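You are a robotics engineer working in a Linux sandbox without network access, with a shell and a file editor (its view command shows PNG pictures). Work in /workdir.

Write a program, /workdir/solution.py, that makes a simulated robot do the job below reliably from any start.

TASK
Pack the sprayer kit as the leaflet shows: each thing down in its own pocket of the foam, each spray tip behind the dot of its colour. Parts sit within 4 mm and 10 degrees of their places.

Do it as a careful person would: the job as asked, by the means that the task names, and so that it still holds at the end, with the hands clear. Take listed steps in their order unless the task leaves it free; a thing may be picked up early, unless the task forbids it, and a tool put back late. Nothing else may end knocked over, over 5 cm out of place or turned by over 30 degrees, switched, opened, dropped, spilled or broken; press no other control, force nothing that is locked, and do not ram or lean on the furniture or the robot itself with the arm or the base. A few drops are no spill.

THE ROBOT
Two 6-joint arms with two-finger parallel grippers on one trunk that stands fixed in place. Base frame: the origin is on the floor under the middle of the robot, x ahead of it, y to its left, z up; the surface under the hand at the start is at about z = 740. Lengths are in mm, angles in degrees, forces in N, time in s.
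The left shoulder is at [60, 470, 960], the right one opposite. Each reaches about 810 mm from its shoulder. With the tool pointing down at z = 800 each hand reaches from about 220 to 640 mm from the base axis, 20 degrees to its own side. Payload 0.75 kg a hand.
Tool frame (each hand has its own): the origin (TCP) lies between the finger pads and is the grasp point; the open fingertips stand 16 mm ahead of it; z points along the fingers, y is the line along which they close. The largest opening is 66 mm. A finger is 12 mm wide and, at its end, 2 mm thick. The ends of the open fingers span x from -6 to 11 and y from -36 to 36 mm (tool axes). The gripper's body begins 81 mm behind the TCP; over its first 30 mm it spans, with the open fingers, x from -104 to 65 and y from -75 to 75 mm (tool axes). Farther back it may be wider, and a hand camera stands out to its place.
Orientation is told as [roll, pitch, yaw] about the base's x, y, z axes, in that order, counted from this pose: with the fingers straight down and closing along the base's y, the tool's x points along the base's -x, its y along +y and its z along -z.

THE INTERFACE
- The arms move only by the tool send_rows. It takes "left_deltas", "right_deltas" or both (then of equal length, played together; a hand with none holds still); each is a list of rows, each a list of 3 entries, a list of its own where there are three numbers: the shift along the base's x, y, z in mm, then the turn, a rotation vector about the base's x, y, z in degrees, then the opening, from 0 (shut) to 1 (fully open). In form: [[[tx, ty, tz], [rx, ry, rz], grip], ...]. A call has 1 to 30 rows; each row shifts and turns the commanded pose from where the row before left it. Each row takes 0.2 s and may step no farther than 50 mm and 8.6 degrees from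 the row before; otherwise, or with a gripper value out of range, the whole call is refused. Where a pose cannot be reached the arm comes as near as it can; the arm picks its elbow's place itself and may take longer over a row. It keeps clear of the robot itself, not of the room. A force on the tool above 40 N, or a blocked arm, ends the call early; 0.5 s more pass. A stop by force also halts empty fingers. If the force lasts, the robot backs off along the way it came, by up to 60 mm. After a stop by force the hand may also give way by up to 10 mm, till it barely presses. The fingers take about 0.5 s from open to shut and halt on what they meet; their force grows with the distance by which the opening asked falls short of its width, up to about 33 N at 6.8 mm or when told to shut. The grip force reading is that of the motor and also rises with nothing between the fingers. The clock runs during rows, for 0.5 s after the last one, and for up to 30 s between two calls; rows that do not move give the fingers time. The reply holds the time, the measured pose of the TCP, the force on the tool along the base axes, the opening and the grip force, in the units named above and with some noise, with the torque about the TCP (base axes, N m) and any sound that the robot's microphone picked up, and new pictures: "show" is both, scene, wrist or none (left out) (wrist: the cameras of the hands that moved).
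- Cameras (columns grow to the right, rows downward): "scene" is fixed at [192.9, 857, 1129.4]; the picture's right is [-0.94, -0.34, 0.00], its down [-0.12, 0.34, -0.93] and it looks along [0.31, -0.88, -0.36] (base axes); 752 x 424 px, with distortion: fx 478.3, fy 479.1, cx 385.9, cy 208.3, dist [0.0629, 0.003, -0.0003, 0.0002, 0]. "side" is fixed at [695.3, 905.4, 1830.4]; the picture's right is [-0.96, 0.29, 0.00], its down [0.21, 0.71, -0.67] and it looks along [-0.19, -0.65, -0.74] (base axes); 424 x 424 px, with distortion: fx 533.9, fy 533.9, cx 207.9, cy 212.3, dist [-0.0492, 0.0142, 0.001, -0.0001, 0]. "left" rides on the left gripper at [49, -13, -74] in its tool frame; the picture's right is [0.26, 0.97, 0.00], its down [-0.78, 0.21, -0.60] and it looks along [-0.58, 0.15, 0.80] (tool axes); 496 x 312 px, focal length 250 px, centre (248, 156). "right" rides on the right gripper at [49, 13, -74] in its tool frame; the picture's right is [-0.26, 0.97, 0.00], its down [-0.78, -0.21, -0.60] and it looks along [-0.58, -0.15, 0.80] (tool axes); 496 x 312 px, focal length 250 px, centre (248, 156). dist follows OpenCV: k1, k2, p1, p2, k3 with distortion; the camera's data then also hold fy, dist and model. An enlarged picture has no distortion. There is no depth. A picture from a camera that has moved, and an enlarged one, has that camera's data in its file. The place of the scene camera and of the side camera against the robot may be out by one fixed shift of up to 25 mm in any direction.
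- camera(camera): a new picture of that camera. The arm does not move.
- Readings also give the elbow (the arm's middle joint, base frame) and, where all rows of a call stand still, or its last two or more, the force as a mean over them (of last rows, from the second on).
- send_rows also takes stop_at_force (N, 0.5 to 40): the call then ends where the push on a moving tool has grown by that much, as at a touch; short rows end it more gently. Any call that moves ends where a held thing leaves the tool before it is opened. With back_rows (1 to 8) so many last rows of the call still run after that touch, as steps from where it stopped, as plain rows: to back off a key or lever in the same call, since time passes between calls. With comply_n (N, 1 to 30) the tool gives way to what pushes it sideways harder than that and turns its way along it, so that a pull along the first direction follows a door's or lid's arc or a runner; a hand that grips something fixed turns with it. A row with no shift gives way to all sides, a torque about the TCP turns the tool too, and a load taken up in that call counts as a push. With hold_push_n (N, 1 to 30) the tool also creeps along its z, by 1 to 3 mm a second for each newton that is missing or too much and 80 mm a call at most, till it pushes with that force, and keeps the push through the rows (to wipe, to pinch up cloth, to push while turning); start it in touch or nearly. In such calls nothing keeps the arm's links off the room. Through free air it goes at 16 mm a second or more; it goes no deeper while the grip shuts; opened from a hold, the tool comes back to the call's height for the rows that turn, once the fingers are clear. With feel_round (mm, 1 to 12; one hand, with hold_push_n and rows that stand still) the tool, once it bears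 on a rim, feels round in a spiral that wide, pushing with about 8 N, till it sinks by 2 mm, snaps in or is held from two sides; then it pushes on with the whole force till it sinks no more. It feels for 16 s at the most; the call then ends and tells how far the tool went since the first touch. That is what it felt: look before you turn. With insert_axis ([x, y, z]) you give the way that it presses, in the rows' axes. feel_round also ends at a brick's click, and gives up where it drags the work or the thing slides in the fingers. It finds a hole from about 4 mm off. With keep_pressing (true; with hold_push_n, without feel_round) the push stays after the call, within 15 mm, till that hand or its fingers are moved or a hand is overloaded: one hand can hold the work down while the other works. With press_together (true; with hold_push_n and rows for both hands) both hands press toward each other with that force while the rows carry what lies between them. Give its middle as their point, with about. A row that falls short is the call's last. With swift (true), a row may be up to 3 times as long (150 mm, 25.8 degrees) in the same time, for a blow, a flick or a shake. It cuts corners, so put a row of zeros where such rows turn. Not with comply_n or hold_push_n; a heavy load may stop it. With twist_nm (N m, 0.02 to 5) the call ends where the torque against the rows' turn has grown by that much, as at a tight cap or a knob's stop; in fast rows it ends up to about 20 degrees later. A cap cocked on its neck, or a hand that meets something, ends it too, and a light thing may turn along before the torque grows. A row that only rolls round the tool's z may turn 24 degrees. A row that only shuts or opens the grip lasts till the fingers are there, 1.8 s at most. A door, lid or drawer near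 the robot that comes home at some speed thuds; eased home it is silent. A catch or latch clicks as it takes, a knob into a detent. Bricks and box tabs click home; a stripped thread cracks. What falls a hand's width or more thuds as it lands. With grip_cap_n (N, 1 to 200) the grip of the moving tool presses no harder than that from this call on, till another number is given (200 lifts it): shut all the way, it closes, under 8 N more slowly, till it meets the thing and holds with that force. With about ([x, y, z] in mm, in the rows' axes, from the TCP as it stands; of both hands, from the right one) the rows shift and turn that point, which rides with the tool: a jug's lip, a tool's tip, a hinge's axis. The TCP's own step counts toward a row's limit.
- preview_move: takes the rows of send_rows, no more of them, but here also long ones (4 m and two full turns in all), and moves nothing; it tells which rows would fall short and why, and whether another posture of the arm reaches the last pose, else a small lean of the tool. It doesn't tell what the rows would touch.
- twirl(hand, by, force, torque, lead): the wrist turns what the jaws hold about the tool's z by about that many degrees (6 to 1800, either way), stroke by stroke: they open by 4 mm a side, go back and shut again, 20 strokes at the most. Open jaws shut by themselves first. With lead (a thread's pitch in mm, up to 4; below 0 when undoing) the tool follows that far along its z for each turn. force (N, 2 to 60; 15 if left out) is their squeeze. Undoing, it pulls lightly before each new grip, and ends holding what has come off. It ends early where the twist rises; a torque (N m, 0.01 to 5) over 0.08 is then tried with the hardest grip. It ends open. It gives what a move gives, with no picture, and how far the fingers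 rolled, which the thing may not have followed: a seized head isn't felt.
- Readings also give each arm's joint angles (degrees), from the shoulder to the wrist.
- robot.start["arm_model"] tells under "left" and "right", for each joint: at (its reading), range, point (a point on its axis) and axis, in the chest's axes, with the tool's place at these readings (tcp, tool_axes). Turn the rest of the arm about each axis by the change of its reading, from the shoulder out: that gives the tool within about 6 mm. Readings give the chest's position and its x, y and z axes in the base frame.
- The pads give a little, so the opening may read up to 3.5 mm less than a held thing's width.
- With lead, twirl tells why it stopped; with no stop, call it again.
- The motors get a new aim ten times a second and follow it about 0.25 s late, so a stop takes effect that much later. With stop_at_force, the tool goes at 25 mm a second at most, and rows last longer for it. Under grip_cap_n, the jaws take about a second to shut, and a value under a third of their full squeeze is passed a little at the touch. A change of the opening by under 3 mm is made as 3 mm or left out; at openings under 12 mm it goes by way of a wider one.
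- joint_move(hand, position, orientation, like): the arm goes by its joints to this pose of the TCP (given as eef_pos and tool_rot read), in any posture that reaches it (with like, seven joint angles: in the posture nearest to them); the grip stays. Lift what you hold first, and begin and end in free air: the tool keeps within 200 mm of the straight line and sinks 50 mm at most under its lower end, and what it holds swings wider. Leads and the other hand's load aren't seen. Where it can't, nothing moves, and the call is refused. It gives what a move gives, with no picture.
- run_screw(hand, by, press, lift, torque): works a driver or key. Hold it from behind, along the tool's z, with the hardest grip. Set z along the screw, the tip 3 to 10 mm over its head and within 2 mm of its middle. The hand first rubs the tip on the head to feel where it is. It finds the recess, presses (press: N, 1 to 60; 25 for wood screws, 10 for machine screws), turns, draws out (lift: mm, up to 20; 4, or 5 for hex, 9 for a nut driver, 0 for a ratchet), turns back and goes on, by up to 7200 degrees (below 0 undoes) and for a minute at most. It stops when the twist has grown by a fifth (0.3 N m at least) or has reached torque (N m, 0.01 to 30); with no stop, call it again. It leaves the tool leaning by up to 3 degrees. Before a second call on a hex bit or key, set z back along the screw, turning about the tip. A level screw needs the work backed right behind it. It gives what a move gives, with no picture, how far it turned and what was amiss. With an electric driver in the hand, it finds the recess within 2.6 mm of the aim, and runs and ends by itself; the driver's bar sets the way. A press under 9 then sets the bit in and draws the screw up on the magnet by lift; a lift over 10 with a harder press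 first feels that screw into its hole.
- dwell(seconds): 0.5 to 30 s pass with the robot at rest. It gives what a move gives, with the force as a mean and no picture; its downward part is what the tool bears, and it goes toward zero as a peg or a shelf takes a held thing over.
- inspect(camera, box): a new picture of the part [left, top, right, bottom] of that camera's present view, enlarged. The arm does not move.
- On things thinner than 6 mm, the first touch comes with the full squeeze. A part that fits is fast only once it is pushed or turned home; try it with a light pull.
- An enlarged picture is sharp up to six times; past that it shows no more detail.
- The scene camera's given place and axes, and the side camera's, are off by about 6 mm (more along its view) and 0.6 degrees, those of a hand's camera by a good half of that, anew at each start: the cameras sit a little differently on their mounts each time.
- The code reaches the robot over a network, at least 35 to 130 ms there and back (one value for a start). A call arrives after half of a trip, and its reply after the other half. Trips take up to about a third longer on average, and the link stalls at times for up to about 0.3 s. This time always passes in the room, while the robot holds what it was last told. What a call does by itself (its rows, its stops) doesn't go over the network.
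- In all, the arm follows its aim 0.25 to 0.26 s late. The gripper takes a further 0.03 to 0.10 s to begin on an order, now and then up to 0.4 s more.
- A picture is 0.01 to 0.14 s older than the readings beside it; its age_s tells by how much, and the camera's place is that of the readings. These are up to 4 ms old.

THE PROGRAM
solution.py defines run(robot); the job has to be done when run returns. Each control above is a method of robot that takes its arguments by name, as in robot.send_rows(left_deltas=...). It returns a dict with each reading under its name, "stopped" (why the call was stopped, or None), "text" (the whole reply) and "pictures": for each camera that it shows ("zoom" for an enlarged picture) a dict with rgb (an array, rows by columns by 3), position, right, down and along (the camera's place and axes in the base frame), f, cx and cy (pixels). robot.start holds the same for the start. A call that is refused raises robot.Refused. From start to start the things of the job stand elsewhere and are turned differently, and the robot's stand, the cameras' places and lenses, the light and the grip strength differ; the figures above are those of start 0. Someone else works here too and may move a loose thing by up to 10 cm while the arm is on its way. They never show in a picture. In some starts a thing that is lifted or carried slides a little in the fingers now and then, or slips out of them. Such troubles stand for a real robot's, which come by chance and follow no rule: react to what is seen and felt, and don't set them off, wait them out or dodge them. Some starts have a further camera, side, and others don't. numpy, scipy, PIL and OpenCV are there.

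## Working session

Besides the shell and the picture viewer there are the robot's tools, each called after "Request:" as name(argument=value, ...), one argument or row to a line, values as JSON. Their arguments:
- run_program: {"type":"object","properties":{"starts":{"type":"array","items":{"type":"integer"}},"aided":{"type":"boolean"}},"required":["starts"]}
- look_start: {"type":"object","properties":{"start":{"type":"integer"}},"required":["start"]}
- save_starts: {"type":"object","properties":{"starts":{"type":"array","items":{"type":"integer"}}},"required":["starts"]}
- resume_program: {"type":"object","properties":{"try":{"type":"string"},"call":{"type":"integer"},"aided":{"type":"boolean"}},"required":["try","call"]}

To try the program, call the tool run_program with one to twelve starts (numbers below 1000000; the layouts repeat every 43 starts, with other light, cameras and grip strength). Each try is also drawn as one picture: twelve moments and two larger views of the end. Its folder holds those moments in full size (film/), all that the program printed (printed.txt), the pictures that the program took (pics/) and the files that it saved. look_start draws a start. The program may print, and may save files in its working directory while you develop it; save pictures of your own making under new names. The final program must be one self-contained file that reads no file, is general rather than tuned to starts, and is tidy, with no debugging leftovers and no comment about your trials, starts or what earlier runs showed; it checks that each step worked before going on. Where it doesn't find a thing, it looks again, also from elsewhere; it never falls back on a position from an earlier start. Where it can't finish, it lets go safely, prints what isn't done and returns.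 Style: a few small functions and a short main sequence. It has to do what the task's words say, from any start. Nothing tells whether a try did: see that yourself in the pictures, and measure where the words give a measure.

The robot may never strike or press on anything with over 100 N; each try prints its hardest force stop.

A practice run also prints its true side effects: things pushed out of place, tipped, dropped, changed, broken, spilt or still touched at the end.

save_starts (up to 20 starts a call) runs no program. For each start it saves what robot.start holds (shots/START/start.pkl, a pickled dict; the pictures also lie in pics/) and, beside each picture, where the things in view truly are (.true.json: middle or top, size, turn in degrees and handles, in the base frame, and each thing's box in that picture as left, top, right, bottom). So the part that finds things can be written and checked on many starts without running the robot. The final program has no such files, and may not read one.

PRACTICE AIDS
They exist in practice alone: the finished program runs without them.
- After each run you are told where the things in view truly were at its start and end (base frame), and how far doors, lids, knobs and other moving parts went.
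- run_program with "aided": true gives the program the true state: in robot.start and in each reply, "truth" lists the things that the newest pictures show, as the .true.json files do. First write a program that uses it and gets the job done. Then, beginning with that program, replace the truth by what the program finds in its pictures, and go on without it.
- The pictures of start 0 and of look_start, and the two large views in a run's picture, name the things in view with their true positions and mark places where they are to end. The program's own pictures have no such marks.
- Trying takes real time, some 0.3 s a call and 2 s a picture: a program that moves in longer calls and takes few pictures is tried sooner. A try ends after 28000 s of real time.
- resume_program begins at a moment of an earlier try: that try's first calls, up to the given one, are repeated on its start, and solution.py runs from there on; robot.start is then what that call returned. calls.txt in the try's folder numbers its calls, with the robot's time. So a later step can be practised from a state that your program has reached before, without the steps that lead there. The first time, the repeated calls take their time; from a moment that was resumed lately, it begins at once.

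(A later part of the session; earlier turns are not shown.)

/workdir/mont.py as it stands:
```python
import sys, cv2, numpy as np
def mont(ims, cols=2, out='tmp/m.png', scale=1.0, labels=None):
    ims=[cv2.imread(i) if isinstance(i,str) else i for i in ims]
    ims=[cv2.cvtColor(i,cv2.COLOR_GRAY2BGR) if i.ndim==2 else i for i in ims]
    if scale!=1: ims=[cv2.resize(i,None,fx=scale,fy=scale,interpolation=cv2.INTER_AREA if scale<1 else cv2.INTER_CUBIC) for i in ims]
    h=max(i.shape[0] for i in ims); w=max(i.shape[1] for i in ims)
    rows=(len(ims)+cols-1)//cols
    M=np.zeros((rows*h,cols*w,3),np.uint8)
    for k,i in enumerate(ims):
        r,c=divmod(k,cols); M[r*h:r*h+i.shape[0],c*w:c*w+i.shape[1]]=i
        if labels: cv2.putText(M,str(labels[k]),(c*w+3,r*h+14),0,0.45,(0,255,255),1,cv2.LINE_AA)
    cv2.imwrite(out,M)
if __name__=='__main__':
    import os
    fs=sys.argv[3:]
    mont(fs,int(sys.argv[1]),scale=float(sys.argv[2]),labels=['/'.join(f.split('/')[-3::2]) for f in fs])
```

```bash
cd /workdir && cat dev/m5_motion.py dev/m6_bench.py
```

```text
# ---------------------------------------------------------------- moving among things

CORNER, SPAN = np.array([0.0, -850.0]), np.array([900.0, 1700.0])
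WALL, DECK = 1500.0, (175, 838)
ROBOT = [(SAME, Solid(None, block(-300, DECK[0], -610, 610, 770, DECK[1])))] + [
    (pose(shoulder), Solid(None, lathe((radius, -125), (radius, top))))
    for shoulder in SHOULDER.values() for radius, top in ((100, -15), (60, 60))]


def table_cells(size):
    return grid(*(np.arange(low, low + span, size) for low, span in zip(CORNER, SPAN)))


class Terrain:
    """The height of everything over the table, in three layers that keep more and more distance."""

    CELL = 2.0

    def __init__(self, clutter, bodies):
        cells = table_cells(self.CELL)
        top = cv2.resize(clutter.astype(np.float32), cells.shape[1::-1], interpolation=cv2.INTER_NEAREST)
        for place, solid in bodies + ROBOT:
            corners = self.index(carry(place, solid.points))
            patch = tuple(slice(low, high + 1) for low, high in zip(corners.min(0), corners.max(0)))
            under = np.c_[cells[patch].reshape(-1, 2), np.zeros(top[patch].size)]
            sky = carry(inv(place), [under.mean(0) + 1e6 * UP])[0]
            heights = 1e6 * (1 - solid.entry(sky, carry(inv(place), under)))
            top[patch] = np.maximum(top[patch], heights.reshape(top[patch].shape))
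        self.layers = np.dstack([top] + [cv2.dilate(top, cv2.getStructuringElement(cv2.MORPH_ELLIPSE, (n, n))) + lift
                                         for n, lift in ((5, 0), (15, 10))])

    def index(self, points):
        return np.clip((points[..., :2] - CORNER) / self.CELL + 0.5, 0, SPAN / self.CELL - 1).astype(int)

    def depth(self, points):
        """How deep the deepest of each set of points lies in each layer."""
        at = self.index(points)
        return np.maximum(self.layers[at[..., 0], at[..., 1]] - points[..., 2:], 0).max(-2)

    def cost(self, tools, opening):
        """Large where the hand would hit something, small where it would come near, above all to the robot's deck."""
        tips, hand = carry(tools, finger_skin(opening)), carry(tools, HAND_SKIN)
        by_deck = sum(((DECK[0] + 16 - p[..., 0]) * (p[..., 2] < DECK[1] + 10)).max(-1).clip(0) for p in (tips, hand))
        return self.depth(tips) @ [20, 0.5, 0] + self.depth(hand) @ [20, 2, 0.3] + 2 * by_deck


def pose_costs(arm, tools, terrain, opening):
    """The cost of holding each of these tool poses."""
    costs = arm.strain(tools)
    costs[costs < 1000] += terrain.cost(tools[costs < 1000], opening)
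    return costs


def travel(arm, tool, terrain):
    """Go to a pose in free air, in an arch over what lies between."""
    target, shares = arm.joints(tool), np.linspace(0.02, 0.98, 30)
    if arm.strain(tool) >= 1000:
        raise Trouble(f"the {arm.side} arm cannot reach that far")

    def risk(arch):
        tools = np.array([arm.tool_at(q) for q in joint_path(arm.q, target, arch, shares)])
        points = np.vstack([finger_skin(arm.width), HAND_SKIN] + ([carry(arm.load.held, arm.load.skin)] if arm.load else []))
        return (terrain.depth(carry(tools, points) - 5 * UP) @ [10, 3, 1]).sum() + arch

    arm.step(target, min((0, 3, 6, 10, 16, 24, 34), key=risk))
    if arm.adrift:
        arm.jump(target)


VIEWS = np.array([spin(yaw) @ pose(turn=(0, 180 - lean, 0)) @ spin(roll)
                  for lean, yaw in [(0, 0)] + list(itertools.product((14, 28, 42), range(0, 360, 30)))
                  for roll in range(0, 360, 30)])


def viewpoints(arm, target, distance, terrain):
    """Tool poses from which the camera has the target between the fingertips, with their costs."""
    tools = pose(target) @ VIEWS @ pose((0, 0, -distance), (-9, 0, 0)) @ inv(arm.lens)
    return tools, pose_costs(arm, tools, terrain, OPEN) + 30 * (1 + VIEWS[:, 2, 2])


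# ---------------------------------------------------------------- looking over the table

class Bench:
    """The arms and all that is known about the things on the table.

    clutter is the height of whatever has no model: walls, the leaflet, cartons. It starts out cautious."""

    def __init__(self, robot):
        self.robot, self.arms = robot, [Arm(robot, side) for side in SHOULDER]
        self.box, self.board, self.parts = kit_box(), board(), []
        near = (abs(table_cells(10)) <= [740, 560]).all(2)
        self.clutter, self.bare = np.where(near, TABLE + 280, WALL), np.zeros_like(near)
        self.dice, self.box_lost, self.box_home = np.random.default_rng(0), False, None

    def bodies(self, *but):
        """The (pose, solid) pairs of everything that lies somewhere known."""
        return [(thing.pose, solid) for thing in [self.box, self.board] + self.parts
                if thing.pose is not None and thing not in but for solid in thing.solids]

    def terrain(self, *but):
        return Terrain(self.clutter, self.bodies(*but))

    def level_at(self, point):
        """The height of what a part lies on here."""
        for thing, top in ((self.board, 8), (self.box, FOAM)):
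            if thing.pose is not None and (abs(carry(inv(thing.pose), [point])[0]) < thing.points.max(0))[:2].all():
                return TABLE + top
        return TABLE

    def on_table(self, points):
        cells = ((points[:, :2] - CORNER) / 10).round().clip(0, np.array(self.bare.shape) - 1)
        return self.bare[tuple(cells.astype(int).T)].all()

    def over_box(self, point):
        return self.level_at(point) == TABLE + FOAM

    def may_hold(self, in_box):
        """The cells in which a part can lie: those of the box, or those of the table around it."""
        cells = np.pad(table_cells(10), ((0, 0), (0, 0), (0, 1)))
        inside = (abs(carry(inv(self.box.pose), cells)) < self.box.points.max(0))[..., :2].all(2)
        near_table = cv2.dilate(self.bare.astype(np.uint8), np.ones((7, 7))) > 0
        in_reach = np.min([norm((cells - shoulder)[..., :2], axis=2) for shoulder in SHOULDER.values()], 0) < 720
        low = cv2.erode(self.clutter, np.ones((7, 7))) < TABLE + 80
        return inside if in_box else ~inside & near_table & in_reach & low

    def contents(self):
        return [part for part in self.parts if part.pose is not None and self.over_box(part.place)]

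    def move_box(self, to):
        """Note that the box, and what lies in it, has moved over the table to this pose."""
        to = raised(levelled(to), TABLE - to[2, 3])
        for part in self.contents():
            part.pose = to @ inv(self.box.pose) @ part.pose
        self.box.pose = to


def snap(arm):
    return View(arm, arm.robot.camera(camera=arm.side)["pictures"][arm.side])


def park_pose(arm):
    return pose((280, 0.9 * SHOULDER[arm.side][1], 1090)) @ FINGERS_DOWN


def take_turn(bench, arm):
    """Get the other arm out of this one's way."""
    for other in bench.arms:
        if other is not arm and norm((other.tool - park_pose(other))[:3, 3]) > 80:
            travel(other, park_pose(other), bench.terrain())


def glance(arm, tool, terrain):
    """A picture from this pose, or from as far as the arm gets toward it."""
    try:
        travel(arm, tool, terrain)
    except Trouble as trouble:
        print(trouble)
    return snap(arm)


def look_around(bench, arm, target, distance, count):
    """Pictures of a place: the first from as nearly above as is convenient, the others from other sides."""
    take_turn(bench, arm)
    terrain = bench.terrain()
    tools, costs = viewpoints(arm, target, distance, terrain)
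    eyes, apart, views = (tools @ arm.lens)[:, :3, 3], np.full(len(tools), distance), []
    for _ in range(count):
        best = (costs + 0.03 * np.nan_to_num(abs(arm.joints(tools) - arm.q).max(1)) - 25 * apart / distance).argmin()
        apart = np.minimum(apart, norm(eyes - eyes[best], axis=1))
        views.append(glance(arm, tools[best], terrain))
    return views


def look_with_either(bench, target, distance, count):
    """The same, by the arm that has the wider choice of places to look from, counting in the way there."""
    def effort(arm):
        costs = viewpoints(arm, target, distance, bench.terrain())[1]
        return np.minimum(costs, 30).mean() + norm(arm.tool[:3, 3] - target) / 80

    return look_around(bench, min(bench.arms, key=effort), target, distance, count)


def survey(bench, distance):
    """Overlapping pictures of all that the arms can reach."""
    route = [(x, y) for x, ys in ((250, (590, 420, 250, 80)), (620, (80, 250, 420, 590)), (440, (590, 420, 250, 60)))
             for y in ys]
    return [look_around(bench, arm, (x, y * np.sign(SHOULDER[arm.side][1]), TABLE), distance, 1)[0]
            for arm in bench.arms for x, y in route]


def map_clutter(bench, views):
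    """Lower the clutter to the lowest line of sight that ends on the table or on a known thing."""
    heights, free = TABLE + np.arange(5, 300, 10), False
    for view in views:
        clear = (view.painted("table") | view.covered(bench.bodies(), 9)) & view.unblocked()
        clear = cv2.morphologyEx(clear.astype(np.uint8), cv2.MORPH_OPEN, np.ones((5, 5)))
        free = free | np.dstack([view.overhead(clear, 10, z) > 0.9 for z in heights])
    top = np.where(free.any(2), heights[free.argmax(2)], WALL)
    low = top < TABLE + 80
    before_table = ~np.maximum.accumulate(low, 0) & low.any(0)
    top = cv2.dilate(np.where(low | before_table, TABLE, top), np.ones((3, 3)))
    bench.clutter = np.minimum(bench.clutter, top)


def map_table(bench, views):
    """Mark the cells that lie safely on the table's top."""
    green = sum(view.overhead(view.painted("table"), 10, TABLE) for view in views) > 1.8
    _, labels, sizes, _ = cv2.connectedComponentsWithStats(cv2.erode(green.astype(np.uint8), np.ones((3, 3))))
    large = np.isin(labels, np.nonzero(sizes[:, cv2.CC_STAT_AREA] > 40)[0]) & (labels > 0)
    outline = cv2.convexHull(cv2.findNonZero(large.astype(np.uint8)))
    bench.bare = cv2.fillConvexPoly(np.zeros(green.shape, np.uint8), outline, 1) > 0


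def footprint(points, size, n, grow=0.0):
    """The outline of these points from above, filled in on a grid of 2 n + 1 cells."""
    mask = np.zeros((2 * n + 1, 2 * n + 1), np.float32)
    grown = (points[:, None, 1::-1] + ring(grow, 0, n=8)[:, :2]).reshape(-1, 2)
    cv2.fillConvexPoly(mask, cv2.convexHull(((grown / size + n) * 16).astype(np.int32)), 1, shift=4)
    return mask


def scan(thing, views, known, where, level=TABLE):
    """The poses, in these cells and on this level, at which the thing's colours stand out most: three for each rest."""
    size = max(2.5, thing.radius / 20)
    cells, n = table_cells(size), int((thing.radius + 12) / size) + 4
    solids, clear = [solid for solid in thing.solids if solid.colour != "light"], [view.unblocked(known) for view in views]

    @functools.cache
    def evidence(colour, height):
        sums = sum(view.overhead(np.dstack([view.painted(colour) & ok, ok]), size, level + height)
                   for view, ok in zip(views, clear))
        return sums[..., 0] / (sums[..., 1] + 0.3)

    def score(lie):
        shapes = [carry(lie, solid.points) for solid in solids]
        inner, outer = (np.max([footprint(p, size, n, grow) for p in shapes], 0) for grow in (5, 5 + 3 * size))
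        around, insides = (outer - inner) / (outer - inner).sum(), {}
        for solid, points in zip(solids, shapes):
            key = solid.colour, round(float(points[:, 2].mean()) / 8) * 8
            insides[key] = np.maximum(insides.get(key, 0), footprint(points, size, n))
        return np.mean([cv2.filter2D(evidence(*key), -1, inside / inside.sum() - around)
                        for key, inside in insides.items()], 0)

    for rest in thing.rests:
        lies = [spin(yaw) @ rest for yaw in np.arange(0, 360, 90 * size / thing.radius)]
        scores = np.array([score(lie) for lie in lies])
        best = scores.max(0) + cv2.resize(2.0 * where, cells.shape[1::-1])
        for _ in range(3):
            at = np.unravel_index(best.argmax(), best.shape)
            yield pose((*cells[at], level)) @ lies[scores[:, at[0], at[1]].argmax()]
            best[norm(cells - cells[at], axis=2) < 0.7 * thing.radius] = -1


# ---------------------------------------------------------------- the box, and calibration on it

def calibrate(bench, sightings):
    """Find the arms' errors and the box's pose that explain all (view, fit) pairs."""
    spread = np.r_[([4] * 6 + [4, 4, 8] + [0.5] * 3 + [2.5] * 3 + [0.5] * 2) * 2, 100, 100, 20]
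    floor = np.diag(np.square([0.25] * 3 + [0.08] * 3))
    weights = [inv(np.linalg.cholesky(fit.doubt[:6, :6] + floor)) for _, fit in sightings]
    start = bench.box.pose

    def misfit(x):
        for arm, errors in zip(bench.arms, x[:-3].reshape(2, -1)):
            arm.set_errors(errors)
        bench.box.pose = start @ pose((x[-3], x[-2], 0), (0, 0, x[-1]))
        errors = np.array([inv(bench.box.pose) @ view.camera @ fit.from_camera for view, fit in sightings])
        errors = np.c_[errors[:, :3, 3], turn_of(errors)]
        return np.array([w @ error for w, error in zip(weights, errors)])

    x, trust = np.zeros(len(spread)), np.ones((len(sightings), 1))
    for _ in range(4):
        x = least_squares(lambda x: np.r_[(misfit(x) * trust).ravel(), x / spread], x, x_scale=spread, max_nfev=4).x
        trust = 1 / np.hypot(1, norm(misfit(x), axis=1, keepdims=True) / 5)
    return misfit(x)


def sight_box(bench, view, guess):
    """A good fit of the box around a guess that may be some centimetres out, or None."""
    inside = [(guess @ inv(bench.box.pose) @ part.pose, solid) for part in bench.contents() for solid in part.solids]
    for start in sorted(grid(*[range(-30, 31, 15)] * 2, *[[0]] * 4).reshape(-1, 6), key=norm):
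        fit = Fit(bench.box, guess, [view], (30, 30, 30, 5, 5, 6), (12, 8, 5, 3, 2), inside, guess, start)
        if fit.quality > 0.8 and fit.count > 150:
            fit.from_camera = inv(view.camera) @ fit.pose
            return fit
    return None


def by_sight(thing, at, views, others=()):
    """The views in the order of how well they would show the thing at this pose."""
    return sorted(views, key=lambda view: -len(visible_edges(thing, at, view, others)[0])
                  / norm((view.camera - at)[:3, 3]))


def find_box(bench, views):
    """Give the box the pose that these views show; tells whether they do."""
    last_known = [] if bench.box.pose is None else [bench.box.pose]
    for rough in itertools.chain(last_known, scan(bench.box, views, ROBOT, bench.clutter < WALL)):
        for guess, view in itertools.product((rough, rough @ spin(180)), by_sight(bench.box, rough, views)[:4]):
            fit = sight_box(bench, view, guess)
            if fit:
                bench.move_box(fit.pose)
                return True
    return False


def add_sightings(bench, views, sightings):
    for view in views:
        fit = sight_box(bench, view, bench.box.pose)
        if fit:
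            sightings.append((view, fit))
            calibrate(bench, sightings)


def study_box(bench, arm):
    """Pictures of the box from postures that differ as much as they can."""
    take_turn(bench, arm)
    terrain = bench.terrain()
    options = [viewpoints(arm, carry(bench.box.pose, [(x, 0, FOAM)])[0], distance, terrain)
               for x in (-70, 0, 70) for distance in (190, 270)]
    tools, costs = map(np.concatenate, zip(*options))
    costs += terrain.cost(raised(tools, -35), OPEN)
    joints = arm.joints(tools[costs < costs.min() + 14])
    apart = np.full(len(joints), 1e3)
    for _ in range(8):
        q = joints[apart.argmax()]
        apart = np.minimum(apart, norm((joints - q) * [2, 1.5, 1, 1, 1, 0.5], axis=1))
        yield glance(arm, arm.tool_at(q), terrain)


def box_as_seen(bench, view):
    """The box's pose as the arm that took this picture has it in this posture. Follows the box when it slides."""
    load = view.arm.load
    others = bench.bodies(bench.box) + [(view.tool @ load.held, solid) for solid in (load.solids if load else ())]
    frame = pose(view.tool[:3, 3], turn_of(bench.box.pose))
    fit = Fit(bench.box, bench.box.pose, [view], (3, 3, 0.2, 0.2, 0.2, 0.7), (6, 4, 2, 1), others, frame)
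    say("  box  q %.2f n %d" % (fit.quality, fit.count), fit.change)  # DEV
    note("box", fit.pose, bench.box.pose, [p.pose for p in bench.parts], load and (load.name, load.held))  # DEV
    if fit.quality > 0.65 and fit.count > 30 and abs(fit.change[2]) < 1.5:
        bench.move_box(fit.pose)
        return fit.pose
    if fit.quality < 0.5 and fit.seen > 100:
        bench.box_lost = True
        raise Trouble("the box is not where it was")
    return bench.box.pose
```

```bash
cd /workdir && cat dev/m7_find.py dev/m8_plan.py
```

```text
# ---------------------------------------------------------------- finding the parts

def overlap(thing, at, views, others):
    """How well the thing's outline and the patches of its colours cover each other, from 0 to 1."""
    both = either = 0
    for view in views:
        shapes = {colour: view.covered([(at, solid) for solid in thing.solids if solid.colour == colour], 1)
                  for colour in {solid.colour for solid in thing.solids}}
        inside, clear = np.any([*shapes.values()], 0), view.unblocked(others)
        near = cv2.distanceTransform((~inside).astype(np.uint8), cv2.DIST_L2, 3) < 0.4 * np.sqrt(inside.sum())
        both += (np.any([shape & view.painted(colour) for colour, shape in shapes.items()], 0) & clear).sum()
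        either += ((inside | near & view.painted(thing.solids[0].colour)) & clear).sum()
    return both / max(either, 30)


def candidates(bench, thing, views, level):
    """Where the thing may lie, as (merit, pose) pairs: flat on the table, or anyhow at about this level in the box."""
    others, colours = bench.bodies(thing), {"light"} | {solid.colour for solid in thing.solids}
    known = ROBOT + [body for body in bench.bodies(thing, bench.board) if level == TABLE or body[1].colour in colours]
    for rough in scan(thing, views, known, bench.may_hold(level > TABLE), level):
        middle = carry(rough, [thing.middle])[0]
        trust = (1 - tilt(rough) / 600) * 0.6 ** sum(norm((middle - mirage)[:2]) < 12 for mirage in thing.mirages)
        nearest = by_sight(thing, rough, views, others)[:4]
        for guess in rough, about(middle, (0, 0, 180)) @ rough:
            if level == TABLE:
                guess = raised(guess, bench.level_at(middle) - TABLE)
                fit = Fit(thing, guess, nearest, (10, 10, 0.1, 0.1, 0.1, 10), (10, 6, 4, 2, 1), others)
            else:
                fit = best_fit(thing, guess, nearest, (6, 6, 10, 12, 12, 10), others)
            yield fit.quality ** 2 * overlap(thing, fit.pose, nearest, known) * trust, fit.pose


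def find(bench, thing, views, levels=(TABLE,)):
    """Give the thing the best pose that these views offer; tells whether that is good enough."""
    found = [pair for level in levels for pair in candidates(bench, thing, views, level)]
    merit, best = max(found + [(0, None)], key=lambda pair: pair[0])
    say("  find", thing.name, "%.2f" % merit, None if best is None else (carry(best, [thing.middle])[0], round(tilt(best))), np.sort([m for m, _ in found])[::-1][:6].round(2).tolist())  # DEV
    note("find", thing.name, best, len(views))  # DEV
    thing.pose = best if merit > 0.22 else None
    return thing.pose is not None


def search(bench, place, shows):
    """Look around a place, then all over the table, till the views pass this test; tells whether they did."""
    place = np.append(place[:2], TABLE + 20)
    return shows(look_with_either(bench, place, 320, 4)) or shows(survey(bench, 380))


def read_dots(bench, views):
    """The tips' colours in the order of the dots, from left to right."""
    def share(colour, x):
        dot = [(bench.box.pose, Solid(None, np.vstack([ring(3, z, x, DOTS_Y) for z in (FOAM, FOAM + 0.1)])))]
        return sum((view.painted(colour) & view.covered(dot, 1) & view.unblocked()).sum() for view in views)

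    shares = {(colour, x): share(colour, x) for colour in TIP_COLOURS for x in TIPS_X}
    return max(itertools.permutations(TIP_COLOURS), key=lambda order: sum(map(shares.get, zip(order, TIPS_X))))


def refit(bench, part, views):
    """The best fit near the part's pose, or that of a lookalike if the views clearly speak for it."""
    others = bench.bodies(part)
    fit = best_fit(part, part.pose, views, (3, 3, 5, 8, 8, 3), others)
    rivals = [fit] + [Fit(part, fit.pose @ turn, views, (3, 3, 3, 5, 5, 3), (4, 2, 1, 1), others)
                      for turn in part.lookalikes]
    merits = [rival.count * rival.quality * (0.1 + overlap(part, rival.pose, views, others)) for rival in rivals]
    if part.lookalikes: say("  rivals", np.round(merits))  # DEV
    return fit if merits[0] > 0.85 * max(merits) else rivals[np.argmax(merits)]


def check(bench, part):
    """Measure from several sides how a part lies; in the box, look again before believing that it lies wrong."""
    from_box, boxed = inv(bench.box.pose) @ part.pose, bench.over_box(part.place)
    for distance, count in ((130, 3), (170, 5)):
        part.pose = bench.box.pose @ from_box
        views = look_with_either(bench, part.place, distance + part.radius, count)
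        for view, box in [(view, box_as_seen(bench, view)) for view in views if boxed]:
            view.offset = bench.box.pose @ inv(box)
        fit = refit(bench, part, views)
        say("  check", part.name, "q %.2f n %d" % (fit.quality, fit.count), fit.change)  # DEV
        note("check", part.name, part.pose, fit.pose, [view.offset for view in views], [p.pose for p in bench.parts], bench.box.pose)  # DEV
        part.pose = fit.pose
        if fit.quality > 0.6 and (seated(bench, part) or not boxed):
            break
    if fit.quality < 0.55:
        part.mirages.append(part.place)
        part.lose("does not lie as expected")
    part.doubtful, part.checked = False, True


def seated(bench, part):
    """Whether the part lies in its pocket, with room to spare on what the job allows."""
    if part.pose is None:
        return False
    errors = inv(bench.box.pose @ part.seat) @ part.pose @ part.twins
    error = errors[norm(turn_of(errors), axis=1).argmin()]
    shift, rise = carry(error, [part.middle])[0] - part.middle, (carry(error, part.points) - part.points)[:, 2].max()
    return bool(norm(shift) < 3.3 and rise < 4 and norm(turn_of(error)) < 12)


# ---------------------------------------------------------------- planning a carry

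LIFT = 85.0
GRASP_ROOM, RELEASE_ROOM = 12.0, 6.0
DETOUR, HOPELESS = 40.0, 300.0


class Holds:
    """What it costs to hold a thing at a pose, by arm, grip and twin."""

    def __init__(self, arms, thing, at, grips=None):
        self.arms, self.grips, self.poses = arms, grips or thing.grips, at @ thing.twins
        self.tools = self.poses @ np.array([grip.tool for grip in self.grips])[:, None]
        lean, skew = tilt(self.tools @ FINGERS_DOWN), self.tools[..., 2, 1]
        unease = (lean / 28) ** 2 + 1000 * (lean > 62) + 100 * skew ** 2 + [[grip.cost / 2] for grip in self.grips]
        self.costs = np.array([arm.strain(self.tools) + arm.strain(raised(self.tools, LIFT)) / 2 + unease
                               for arm in arms])

    def among(self, terrain, room, height=0.0):
        """Add the cost of coming near other things with the fingers this much wider than the thing."""
        i, j = np.nonzero(self.costs.min(0) < HOPELESS)
        widths = np.array([grip.width for grip in self.grips])
        self.costs[:, i, j] += terrain.cost(raised(self.tools[i, j], height), widths[i] + room)
        return self

    def to(self, other):
        """The cost of a carry from here to there, by arm and grip."""
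        return self.costs.min(2) + other.costs.min(2)


def holds_at_seat(bench, arms, part, grips=None):
    """The more steeply the camera looks down on a part, the more exactly it can be set in."""
    holds = Holds(arms, part, bench.box.pose @ part.seat, grips).among(bench.terrain(part), RELEASE_ROOM, 5)
    for arm, costs in zip(arms, holds.costs):
        costs += (np.degrees(np.arccos(holds.tools[..., 2, :3] @ unit(arm.lens[:3, 3]))) / 12) ** 2
    return holds


class Carry:
    """The best arm and grip between two Holds; start is the first pose, turned to suit the grip."""

    def __init__(self, first, last):
        costs = first.to(last)
        a, g = np.unravel_index(costs.argmin(), costs.shape)
        self.arm, self.grip, self.cost = first.arms[a], first.grips[g], costs[a, g]
        self.start = first.poses[first.costs[a, g].argmin()]


def firm_ground(bench, terrain):
    """Which of the terrain's cells can bear a part: bare table, foam, and the flat tops of packed bottles."""
    top = terrain.layers[..., 0]
    firm = cv2.resize(bench.bare.astype(np.uint8), top.shape[::-1], interpolation=cv2.INTER_NEAREST) & (top <= TABLE)
    patches = [(bench.box, rectangle(-172, 172, -127, 127, 0), 1)] + [(bench.box, pocket, 0) for pocket in pockets()]
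    patches += [(part, rectangle(-17, 17, -44, 26, 0), 1) for part in bench.parts
                if part.name == "bottle" and seated(bench, part)]
    for thing, outline, value in patches:
        cv2.fillPoly(firm, [terrain.index(carry(thing.pose, outline))[:, ::-1].astype(np.int32)], value)
    return firm > 0


def resting_places(bench, part, terrain):
    """Random poses in which the part would rest safely, clear of all else; most of them within reach of both arms."""
    firm = firm_ground(bench, terrain)
    cells = table_cells(terrain.CELL)[firm]
    farthest = np.max([norm(cells - shoulder[:2], axis=1) for shoulder in SHOULDER.values()], 0)
    chance = np.where(farthest < 730, 1, 0.03)
    for x, y in bench.dice.choice(cells, 6000, p=chance / chance.sum()):
        rest = part.rests[bench.dice.integers(len(part.rests)) * bench.dice.integers(2)]
        at = pose((x, y, 0)) @ spin(bench.dice.uniform(0, 360)) @ rest
        under = carry(at, part.skin)
        cell = tuple(terrain.index(under).T)
        level = terrain.layers[cell][:, 0].max()
        borne = under[firm[cell] & (terrain.layers[cell][:, 0] > level - 1), :2].astype(np.float32)
        if len(borne) > 5 and bench.on_table(under) and terrain.layers[cell][:, 1].max() < level + 1:
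            margin = cv2.pointPolygonTest(cv2.convexHull(borne), carry(at, [part.middle])[0, :2], True)
            if margin > 0.3 * np.ptp(part.points, axis=0).min():
                yield raised(at, level)


def hazard(part, stop):
    """A cost for leaving a part other than upright on the table, or close to the robot."""
    nearest, _, lowest = carry(stop, part.points).min(0)
    return tilt(stop) / 3 + (lowest - TABLE) / 2.5 + max(DECK[0] + 90 - nearest, 0) / 2


def route(bench, part, bound=np.inf):
    """The next carry of this part: to its seat or, if that is awkward, to a stop from which it is easier.

    Gives the cost of the whole way, the carry, and the stop or None. Stops that cost over bound are not sought."""
    terrain = bench.terrain(part)
    here = Holds(bench.arms, part, part.pose).among(bench.terrain(), GRASP_ROOM)
    seat = holds_at_seat(bench, bench.arms, part)
    way, choice = Carry(here, seat), None
    best = way.cost if way.cost < HOPELESS else np.inf

    def by_way_of(stop):
        return here.to(stop).min() + min(stop.to(seat).min(), HOPELESS) + DETOUR + hazard(part, stop.poses[0])

    if DETOUR + here.costs.min() + seat.costs.min() < min(best, bound, 2 * HOPELESS):
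        places = itertools.islice(resting_places(bench, part, terrain), 1200 // int(len(part.twins) ** 0.5))
        for stop in sorted((Holds(bench.arms, part, at) for at in places), key=by_way_of)[:150]:
            if by_way_of(stop) < best and by_way_of(stop.among(terrain, GRASP_ROOM)) < best:
                best, way, choice = by_way_of(stop), Carry(here, stop), stop.poses[0]
    return best, way, choice


def destination(bench, arm, regrip=False):
    """Where the load is to go: as planned, unless it has shifted too much for that or has to be gripped anew."""
    part, terrain = arm.load, bench.terrain()
    grips = [Grip(inv(part.held), part.width)]

    def holds_at(stop):
        if stop is None:
            return holds_at_seat(bench, [arm], part, grips)
        return Holds([arm], part, stop, grips).among(terrain, RELEASE_ROOM)

    if regrip or holds_at(part.stop).costs.min() >= HOPELESS:
        part.stop = min(itertools.islice(resting_places(bench, part, terrain), 300), default=part.stop,
                        key=lambda stop: holds_at(stop).costs.min() + hazard(part, stop))
    holds = holds_at(part.stop)
    return holds.poses[holds.costs.argmin()]


def room_for_box(bench, shift, terrain):
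    """Whether the box can slide this far and stay on the table without touching anything."""
    swept = np.vstack([carry(pose(share * shift) @ bench.box.pose, bench.box.skin) for share in (0.25, 0.5, 0.75, 1)])
    swept = swept[(abs(carry(inv(bench.box.pose), swept)) > bench.box.points.max(0) + 1)[:, :2].any(1)]
    footing = carry(pose(shift) @ bench.box.pose, rectangle(-100, 100, -80, 80, 0))
    return terrain.depth(swept)[1] < 1 and bench.on_table(footing)


def helpful_shift(bench, part, best):
    """How far to slide the box, if that makes this part's way cheaper than best."""
    home, terrain, choice = bench.box.pose, bench.terrain(bench.box, *bench.contents()), np.zeros(3)
    for shift in np.vstack([ring(length, 0, n=12) for length in (40, 80, 120, 160)]):
        effort = 1.5 * DETOUR + 0.3 * norm(shift)
        if effort < best and room_for_box(bench, shift, terrain):
            bench.move_box(pose(shift) @ home)
            cost = effort + route(bench, part, best - effort)[0]
            bench.move_box(home)
            if cost < best:
                best, choice = cost, shift
    return choice
```

```bash
cd /workdir && cat dev/m9_work.py dev/log.py build.sh dev/st.sh; ls runs | tail -20; ls start0/pics
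```

```text
# ---------------------------------------------------------------- picking and putting

def reach(arm, tool, tolerance=1.5):
    """Go to a nearby pose, and again if the arm comes to rest off it."""
    for _ in range(3):
        arm.step(arm.joints(tool))
        if norm((arm.tool - tool)[:3, 3]) < tolerance and norm(turn_of(inv(arm.tool) @ tool)) < tolerance / 3:
            return


def rise(arm, height):
    arm.step(arm.joints(raised(arm.tool, height)))


def lower(arm, tool):
    """Creep down to this pose, or till the hand sinks no further; tells how far short it ends.

    The first move takes up the joints' friction, so that a halt after it is a touch."""
    trace = "(%.1f %.1f %.1f)" % (*(tool - arm.tool)[:3, 3],)  # DEV
    rise(arm, -3)
    gaps = [arm.tool[2, 3] - tool[2, 3]]
    while gaps[-1] > 1 and 2 * len(gaps) < gaps[0] - gaps[-1] + 16 and (len(gaps) < 5 or gaps[-5] > gaps[-1] + 1):
        trace += "(%.1f %.1f %.1f)" % (*(tool - arm.tool)[:3, 3],)  # DEV
        arm.nudge([*(0.5 * (tool - arm.tool)[:2, 3]), -2])
        gaps.append(arm.tool[2, 3] - tool[2, 3])
    say("    ", trace, (tool - arm.tool)[:3, 3], turn_of(tool @ inv(arm.tool)))  # DEV
    return gaps[-1]


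def lookout(arm, tool, height, terrain):
    """A pose at this height over a grasp, from which the camera has the grasp in the middle of its picture."""
    heading = unit(np.cross(tool[:3, 1], UP))
    shifts = grid(np.arange(-1.2, 1.3, 0.2) * height, (-30, -15, 0, 15, 30)).reshape(-1, 2)
    tools = np.array([pose(height * UP + ahead * heading + aside * tool[:3, 1]) @ tool for ahead, aside in shifts])
    seen = carry(inv(tools @ arm.lens), [tool[:3, 3]])[:, 0]
    costs = pose_costs(arm, tools, terrain, OPEN) + 100 * (unit(seen)[:, 1] + 0.1) ** 2 + abs(shifts[:, 1]) / 3
    return tools[costs.argmin()]


def look_closely(bench, arm, part):
    """Correct the part's pose from a picture taken near it."""
    fit = best_fit(part, part.pose, [snap(arm)], (6, 6, 0.8, 1, 1, 6), bench.bodies(part))
    say("  close q %.2f n %d" % (fit.quality, fit.count), fit.change)  # DEV
    note("close", part.name, part.pose, fit.pose)  # DEV
    if fit.quality < 0.5:
        part.lose("is not where it was")
    if fit.quality < 0.78 and not part.checked:
        part.lose("needs a second look")
    part.pose = fit.pose


def straddle(arm, tool, width, terrain):
    """Bring the fingers down on both sides of what they are to grip, as wide apart as there is room for."""
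    openings = np.minimum(width + GRASP_ROOM + np.arange(0, 17, 4), OPEN)
    arm.opening = min(openings, key=lambda opening: terrain.cost(tool, opening) - opening / 10)
    reach(arm, raised(tool, 35), 3)
    arm.step(arm.joints(raised(tool, 18)))
    reach(arm, tool)
    if norm((arm.tool - tool)[:3, 3]) > 5:
        raise Trouble(f"something is in the way of the {arm.side} hand")


def pick(bench, part, way):
    arm, grip, terrain = way.arm, way.grip, bench.terrain()
    take_turn(bench, arm)
    part.pose, arm.opening = way.start, OPEN
    travel(arm, lookout(arm, part.pose @ grip.tool, LIFT, terrain), terrain)
    look_closely(bench, arm, part)
    reach(arm, lookout(arm, part.pose @ grip.tool, 45, terrain), 4)
    look_closely(bench, arm, part)
    part.doubtful = True
    straddle(arm, part.pose @ grip.tool, grip.width, terrain)
    arm.set_opening(0, grip_cap_n=part.squeeze)
    view = snap(arm)
    fit = Fit(part, part.pose, [view], (0.3, 2, 0.1, 0.2, 0.2, 3), (3, 2, 1, 1), bench.bodies(part), levelled(view.tool))
    say("  grip %.1f/%.1f q %.2f n %d" % (arm.width, grip.width, fit.quality, fit.count), fit.change, (inv(part.pose @ grip.tool) @ arm.tool)[:3, 3])  # DEV
    note("grip", part.name, part.pose, fit.pose)  # DEV
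    if not -4 < arm.width - grip.width < 2:
        part.lose("is not properly between the fingers")
    arm.load, part.pose, part.held, part.width = part, None, inv(view.tool) @ fit.pose, grip.width
    rise(arm, LIFT)
    look_at_load(arm)


def look_at_load(arm):
    """Notice whether the part has shifted in the fingers, if the picture can tell; gives the picture."""
    view, part = snap(arm), arm.load
    same = Fit(part, view.tool @ part.held, [view], (0.1,) * 6, (1, 1))
    moved = best_fit(part, view.tool @ part.held, [view], (5, 0.5, 5, 1.5, 10, 1.5), frame=view.tool)
    telling = moved.seen > 0.7 * len(visible_edges(part, moved.pose, view, ())[0])
    say("  held q %.2f n %d | q %.2f n %d" % (same.quality, same.count, moved.quality, moved.count), moved.change, telling)  # DEV
    note("held", part.name, same.pose, moved.pose)  # DEV
    if telling and moved.quality > max(same.quality + 0.15, 0.6):
        part.held = inv(view.tool) @ moved.pose
    return view


def examine_load(bench, arm):
    """Look at the load in front of the table, where a dark part shows, too."""
    rise(arm, LIFT)
    aside = pose((420, 0.7 * SHOULDER[arm.side][1], TABLE + 180))
    tools = aside @ np.array(ANY_SPIN) @ pose(turn=turn_of(arm.tool))
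    travel(arm, tools[arm.strain(tools).argmin()], bench.terrain())
    look_at_load(arm)


def set_in(bench, arm, goal):
    """Lower the load into its pocket, trying along a spiral where it meets the foam; tells whether it went in."""
    part, terrain, in_box = arm.load, bench.terrain(), inv(bench.box.pose) @ goal
    spare = min(terrain.depth(carry(raised(goal @ inv(part.held), -1), finger_skin(part.width + RELEASE_ROOM)))[0], 5)

    def aim():
        view, n = look_at_load(arm), part.tries % 12
        beside = spin(137.5 * n)[:3, 0] * 0.8 * np.sqrt(n) + (0, part.lead, 0)
        return box_as_seen(bench, view) @ pose(beside) @ in_box @ inv(part.held)

    tool = aim()
    for _ in range(3):
        reach(arm, raised(tool, part.depth + 18))
        tool = aim()
        arm.step(arm.joints(raised(tool, part.depth + 10)))
        short = lower(arm, raised(tool, spare))
        part.tries += 1
        if short < 1.5 or short + spare < part.leeway and tilt(look_at_load(arm).tool @ part.held @ inv(goal)) < 10:
            say("  tries", part.tries, "spare %.1f" % spare)  # DEV
            part.pose = bench.box.pose @ in_box
            return True
    say("  tries 99")  # DEV
    return False


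def set_down(bench, arm, goal):
    """Lower the load onto its stop."""
    part, view = arm.load, look_at_load(arm)
    seen = box_as_seen(bench, view) @ inv(bench.box.pose) @ goal if bench.over_box(goal[:3, 3]) else goal
    reach(arm, raised(seen @ inv(part.held), 12))
    lower(arm, raised(seen @ inv(part.held), -3))
    part.pose = goal


def let_go(arm):
    """Stop pressing, open the fingers a little, and lift them clear before opening them fully."""
    part, arm.load = arm.load, None
    arm.step(arm.q)
    arm.set_opening(part.width + RELEASE_ROOM)
    rise(arm, 30)
    arm.opening = OPEN
    rise(arm, LIFT - 30)


def put(bench, arm):
    """Put the load into its pocket or at its stop. What keeps missing is given a stop, to be gripped anew."""
    part, goal = arm.load, destination(bench, arm)
    take_turn(bench, arm)
    travel(arm, raised(goal @ inv(part.held), LIFT), bench.terrain())
    if part.stop is not None:
        set_down(bench, arm, goal)
    elif not set_in(bench, arm, goal):
        examine_load(bench, arm)
        destination(bench, arm, regrip=part.tries // 3 % 2 == 0)
        raise Trouble(f"the {part.name} does not go into its pocket")
    let_go(arm)


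def drag_box(bench, shift):
    """Slide the box over the table, by the place on its wall that lies in line with its middle."""
    box, terrain = bench.box, bench.terrain()
    here = Holds(bench.arms, box, box.pose).among(terrain, GRASP_ROOM)
    here.costs += (np.cross(here.tools[..., :3, 3] - box.place, unit(shift))[..., 2] / 8) ** 2
    way = Carry(here, Holds(bench.arms, box, pose(shift) @ box.pose))
    say("drag", shift, way.arm.side, "cost %.0f" % way.cost, way.grip.tool[:3, 3])  # DEV
    if way.cost >= HOPELESS:
        raise Trouble("there is no hold on the box")
    arm, steps = way.arm, int(norm(shift) / 20) + 1
    take_turn(bench, arm)
    arm.opening = way.grip.width + GRASP_ROOM
    travel(arm, raised(box.pose @ way.grip.tool, 60), terrain)
    tool = box_as_seen(bench, snap(arm)) @ way.grip.tool
    straddle(arm, tool, way.grip.width, terrain)
    arm.set_opening(0, grip_cap_n=15)
    bench.box_lost = True
    for step in range(steps):
        arm.step(arm.joints(pose(shift * (step + 1) / steps) @ tool))
        bench.move_box(pose(shift / steps) @ box.pose)
    arm.set_opening(way.grip.width + GRASP_ROOM)
    rise(arm, 60)
    arm.opening = OPEN


# ---------------------------------------------------------------- the job

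PATIENCE = 4500.0  # seconds on the robot's clock


def back_off(bench):
    """After a mishap: notice a lost load, free empty fingers, and lift the hands."""
    for arm in bench.arms:
        if arm.load and arm.width < arm.load.width - 5:
            arm.load.last_place, arm.load = arm.tool[:3, 3], None
        if not arm.load and arm.opening < OPEN:
            arm.set_opening(max(arm.opening, arm.width + RELEASE_ROOM))
        if arm.tool[2, 3] < TABLE + LIFT + 30:
            rise(arm, TABLE + LIFT + 40 - arm.tool[2, 3])
        arm.opening = arm.opening if arm.load else OPEN


def persist(bench, step, *about_what, mishaps=8, until=PATIENCE):
    """Repeat a step for as long as it says that there is more to do, backing off after each mishap."""
    shaken = False
    for _ in range(5 * mishaps):
        if not mishaps or max(arm.time for arm in bench.arms) > until:
            return
        try:
            if shaken:
                back_off(bench)
            shaken = False
            if not step(bench, *about_what):
                return
        except (Trouble, bench.robot.Refused, ValueError) as trouble:
            print(trouble)
            say("TROUBLE", trouble, _tb.format_exc() if isinstance(trouble, ValueError) else "")  # DEV
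            shaken, mishaps = True, mishaps - 1


def tidy_up(bench):
    """Find the box again if need be, or set down what a hand holds; tells whether there was such a thing to do."""
    holding = [arm for arm in bench.arms if arm.load]
    if bench.box_lost:
        if not search(bench, bench.box.place, functools.partial(find_box, bench)):
            raise Trouble("the box is not to be seen")
        bench.box_lost = False
    elif holding:
        put(bench, holding[0])
    else:
        return False
    return True


def pack(bench, part):
    """Take the next step toward having this part in its pocket; tells whether there are more."""
    if tidy_up(bench):
        return True
    if part.pose is None:
        levels = (TABLE, TABLE + 32, TABLE + 58)
        part.doubtful = True
        if not search(bench, part.last_place, lambda views: find(bench, part, views, levels)):
            part.mirages.clear()
            raise Trouble(f"the {part.name} is not to be seen")
        return True
    if part.doubtful:
        check(bench, part)
        return True
    if seated(bench, part):
        return False
    cost, way, part.stop = route(bench, part)
    say(part.name, way.arm.side, "cost %.0f total %.0f lean %.0f" % (way.cost, cost, tilt(way.start @ way.grip.tool @ FINGERS_DOWN)), "" if part.stop is None else ("stop", part.stop[:3, 3], round(tilt(part.stop))))  # DEV
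    shift = helpful_shift(bench, part, cost)
    if shift.any():
        drag_box(bench, shift)
    elif way.cost < HOPELESS:
        pick(bench, part, way)
    else:
        part.doubtful = True
        raise Trouble(f"there is no hold on the {part.name}")
    return True


def return_box(bench):
    """Slide the box back to where it stood."""
    if tidy_up(bench):
        return True
    if norm(bench.box_home - bench.box.place) < 25:
        return False
    drag_box(bench, bench.box_home - bench.box.place)
    return True


def take_stock(bench):
    """Find the box, calibrate both arms on it, then find the parts."""
    for arm in bench.arms:
        arm.jump(arm.joints(park_pose(arm)))
    views, sightings = survey(bench, bench.dice.uniform(400, 430)), []
    if not find_box(bench, views):
        raise Trouble("the box is not to be seen")
    add_sightings(bench, by_sight(bench.box, bench.box.pose, views)[:8], sightings)
    map_clutter(bench, views)
    for arm in bench.arms[::-1]:
        add_sightings(bench, study_box(bench, arm), sightings)
    say(len(sightings), "rms", calibrate(bench, sightings).std().round(2), "box", bench.box.pose[:2, 3], turn_of(bench.box.pose)[2])  # DEV
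    note("cal", [(a.offsets, a.lens, a.foot) for a in bench.arms], bench.box.pose)  # DEV
    if any(sum(view.arm is arm for view, _ in sightings) < 4 for arm in bench.arms):
        raise Trouble("the box was not seen well enough")
    tips = [tip(*pair) for pair in zip(read_dots(bench, [view for view, _ in sightings]), TIPS_X)]
    bench.parts = [sprayer(), bottle(-12), bottle(50), hank(), battery(), brush(), adaptor(), cup(), funnel(),
                   *tips[::-1], spare_filter(105), spare_filter(145)]
    map_table(bench, views)
    for thing in [bench.board] + sorted(bench.parts, key=lambda part: -part.radius):
        thing.doubtful = find(bench, thing, views) and tilt(thing.pose) > 20
    bench.box_home = bench.box.place
    map_clutter(bench, views)
    note("found", [t.pose for t in [bench.board] + bench.parts], bench.clutter, bench.bare)  # DEV


def clear_hands(bench):
    """Park both hands; what one still holds it first lowers onto whatever lies below."""
    for arm in bench.arms:
        if arm.load:
            lower(arm, raised(arm.tool, TABLE - arm.tool[2, 3]))
            arm.load = None
            arm.set_opening(OPEN)
            rise(arm, LIFT)
        travel(arm, park_pose(arm), bench.terrain())


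def report(bench):
    left = [part.name for part in bench.parts if part.doubtful or not seated(bench, part)]
    if not bench.parts:
        print("Not done: the box was not found, so nothing is packed.")
    elif left:
        print("Not done: not known to lie in its pocket:", ", ".join(left))
    elif norm(bench.box_home - bench.box.place) > 45:
        print("Not done: all is packed, but the box is not back in its place.")
    else:
        print("Done: each part was seen to lie in its pocket.")


def run(robot):
    bench = Bench(robot)
    persist(bench, take_stock, mishaps=3)
    for _ in range(2):
        for part in bench.parts:
            part.doubtful |= seated(bench, part)
            persist(bench, pack, part)
    if bench.parts:
        persist(bench, return_box, mishaps=3, until=1.2 * PATIENCE)
    persist(bench, clear_hands, mishaps=3, until=np.inf)
    report(bench)


# ---- development only
import pickle as _pk, time as _tm, traceback as _tb
_L = []
def note(tag, *x): _L.append(("note", tag, x))
def say(*a):
    with open("say.txt", "a") as f: print(*a, file=f)
def _pack(r):
    r = dict(r)
    if r.get("pictures"): r["pictures"] = {k: {**p, "rgb": cv2.imencode(".png", p["rgb"])[1]} for k, p in r["pictures"].items()}
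    return r
class _Log:
    def __init__(s, robot): s.r = robot; s.start = robot.start; s.Refused = robot.Refused; _L.append(("start", {}, _pack(robot.start)))
    def __getattr__(s, n):
        def f(**k):
            r = getattr(s.r, n)(**k); _L.append((n, k, _pack(r))); return r
        return f
_run = run
def run(robot):
    np.set_printoptions(precision=1, suppress=True, linewidth=170); t = _tm.process_time()
    try: _run(_Log(robot))
    except Exception: print(_tb.format_exc())
    finally:
        if type(robot).__name__ != "Replay": _pk.dump(_L, open("log.pkl", "wb"))
        print("cpu %.0f s, %d calls" % (_tm.process_time() - t, sum(l[0] != "note" for l in _L)))
#!/bin/bash
# build.sh [extra files...]: modules + extras -> solution.py
cd /workdir; cat dev/m[0-9]_*.py "$@" > solution.py; python3 -c "import solution" 
#!/bin/bash
# st.sh run-prefix: unusual lines of say.txt
for d in /workdir/runs/$1*; do echo "== $(basename $d)"; grep -v '^     ' $d/say.txt | grep 'cost\|drag\|TROUBLE\|tries [2-9]\|tries 1[0-9]\|\(close\|check.*\|box \) q 0.[0-6][0-9] n [0-9]* \[\|Error' | grep -v 'cost 1\?[0-9] total \(1\?[0-9]\|[45][0-9]\) ' | cut -c1-120; done
024_start15
024_start4
025_start1
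026_start1
026_start12
026_start16
026_start8
027_start17
027_start18
027_start3
027_start8
027_start9
028_start3
028_start8
028_start9
029_start8
030_start17
030_start18
030_start8
030_start9
000_left.json
000_left.png
000_right.json
000_right.png
000_scene.json
000_scene.png
000_side.json
000_side.png
```

```bash
cd /workdir && ls runs | head -20; ls runs/003_start0/pics | head -30; ls; cat dev/rp.py | head -80
```

```text
002_start1
003_start0
004_start2
005_start1
005_start2
005_start5
006_start3
007_start0
008_start0
009_start0
010_start0
011_start0
012_start0
013_start0
014_start0
014_start7
015_start0
016_start0
017_start0
018_start0
000_left.json
000_left.png
000_right.json
000_right.png
000_scene.json
000_scene.png
000_side.json
000_side.png
001_zoom.json
001_zoom.png
002_zoom.json
002_zoom.png
003_zoom.json
003_zoom.png
004_zoom.json
004_zoom.png
005_zoom.json
005_zoom.png
006_zoom.json
006_zoom.png
007_zoom.json
007_zoom.png
008_zoom.json
008_zoom.png
009_zoom.json
009_zoom.png
010_zoom.json
010_zoom.png
011_zoom.json
011_zoom.png
build.sh
dev
mont.py
old
pics
runs
shots
solution.py
start0
tmp
"load logs; replay"
import sys,glob,pickle,cv2,numpy as np,os,time
sys.path.insert(0,'/workdir'); sys.path.insert(0,'/workdir/dev')
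from mont import mont
np.set_printoptions(precision=2,suppress=True,linewidth=170)
for f in sorted(glob.glob('/workdir/dev/m[0-9]_*.py')): exec(compile(open(f).read(),f,'exec'))
def note(*a): pass
def say(*a): pass
def unpack(r):
    if isinstance(r,dict) and r.get('pictures'): r={**r,'pictures':{k:{**p,'rgb':cv2.imdecode(p['rgb'],1)} for k,p in r['pictures'].items()}}
    return r
OLD=[False]
def loadlog(run):
    OLD[0]=int(run[:3])<30
    return pickle.load(open(glob.glob(f'/workdir/runs/{run}*/log.pkl')[0],'rb'))
class Replay:
    replay=True
    class Refused(Exception): pass
    def __init__(s,L): s.start=unpack(L[0][2]); s.C=[l for l in L[1:] if l[0]!='note']; s.i=0
    def __getattr__(s,n):
        def f(**k):
            m,kk,r=s.C[s.i]; s.i+=1
            assert m==n,(s.i,m,n)
            return unpack(r)
        return f
def allviews(L):
    "bench with the final calibration, and every picture as (index in log, last note, View)"
    b=Bench(Replay(L)); arms={a.side:a for a in b.arms}; V=[]; tag=None
    for i,(n,k,r) in enumerate(L[1:],1):
        if n=='note':
            tag=(k,r)
            if k=='cal':
                for a,o in zip(b.arms,r[0]): a.offsets,a.lens,a.foot=o
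                b.box.pose=r[1]
        elif n in('camera','inspect'):
            p=unpack(r)['pictures']; v=View(arms[k['camera']],p.get('zoom') or p[k['camera']]); v.tag=tag; v.i=i; V.append(v)
            if OLD[0]: v.q=joints_for(v.arm.side,camera_pose(p.get('zoom') or p[k['camera']])@inv(v.arm.mount))
        elif 'left_width' in r or 'right_width' in r:
            for a in b.arms:
                if a.side+'_width' in r: a.read(r)
    return b,V
def bgr(v): return v.rgb[...,::-1].clip(0,255).astype(np.uint8).copy()
def draw(model,at,v,others=(),im=None,col=(255,0,255)):
    im=bgr(v) if im is None else im; pts,_,_=visible_edges(model,at,v,others)
    for q in v.project(carry(inv(v.camera)@at,pts)): cv2.circle(im,tuple((q*16).astype(int)),12,col,-1,cv2.LINE_AA,4)
    return im
def allparts(): return {p.name:p for p in [sprayer(),bottle(-12),hank(),battery(),brush(),adaptor(),cup(),funnel(),tip('grey',154),tip('green',124),tip('red',94),spare_filter(105)]}
def tagged(L,V,tag):
    "(view, note payload) for notes that follow their picture"
    out=[]
    for i,l in enumerate(L):
        if l[0]=='note' and l[1]==tag: out.append(([v for v in V if v.i<i][-1],l[2]))
    return out
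def crop(im,v,at,part,half=70,size=300):
    c=v.project(carry(inv(v.camera)@at,[part.middle]))[0]; k=size/2/half
    return cv2.warpAffine(im,np.array([[k,0,size/2-k*c[0]],[0,k,size/2-k*c[1]]]),(size,size),flags=cv2.INTER_CUBIC),lambda q:(q-c)*k+size/2
def show(v,part,at,half=70,size=300,box=None,text='',others=()):
    im,f=crop(cv2.convertScaleAbs(bgr(v),alpha=1.3),v,at,part,half,size)
    for m,a,col,o in [(part,at,(255,0,255),others)]+([(kit_box(),box,(0,255,255),[(at,s) for s in part.solids])] if box is not None else []):
        pts=visible_edges(m,a,v,o)[0]
        for q in f(v.project(carry(inv(v.camera)@a,pts))): cv2.circle(im,tuple((q*16).astype(int)),14,col,-1,cv2.LINE_AA,4)
    cv2.putText(im,text,(3,12),0,0.4,(0,255,0)); return im
def sheet(ims,n,fn='/workdir/tmp/m.png'):
    ims=list(ims); ims+=[0*ims[0]]*(-len(ims)%n); cv2.imwrite(fn,np.vstack([np.hstack(ims[i:i+n]) for i in range(0,len(ims),n)]))
```

View /workdir/start0/pics/000_scene.png

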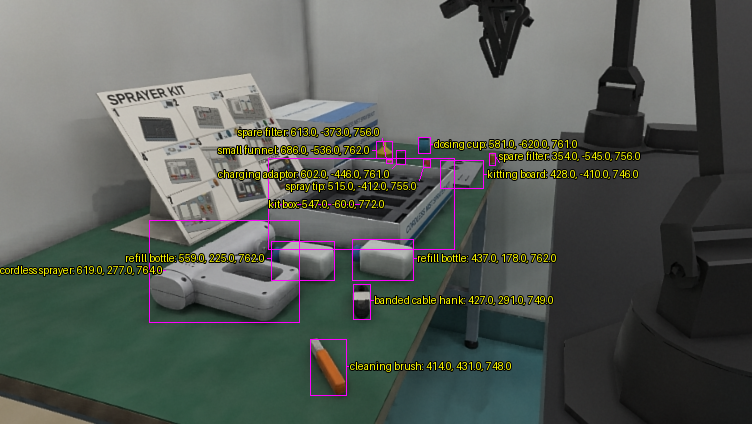

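```bash
cd /workdir && python3 -c "
import cv2,numpy as np,glob
fs=sorted(glob.glob('runs/003_start0/pics/0*_zoom.png'))
ims=[cv2.resize(cv2.imread(f),(400,260)) for f in fs]
print([cv2.imread(f).shape for f in fs])
ims+=[0*ims[0]]*(-len(ims)%4)
cv2.imwrite('tmp/m.png',np.vstack([np.hstack(ims[i:i+4]) for i in range(0,len(ims),4)]))
"; ls runs/002_start1/pics | head -40; ls pics | head
```

```text
[(421, 752, 3), (421, 752, 3), (421, 752, 3), (421, 752, 3), (421, 752, 3), (312, 496, 3), (312, 496, 3), (312, 496, 3), (424, 424, 3), (424, 424, 3), (312, 496, 3)]
000_left.json
000_left.png
000_right.json
000_right.png
000_scene.json
000_scene.png
000_side.json
000_side.png
```

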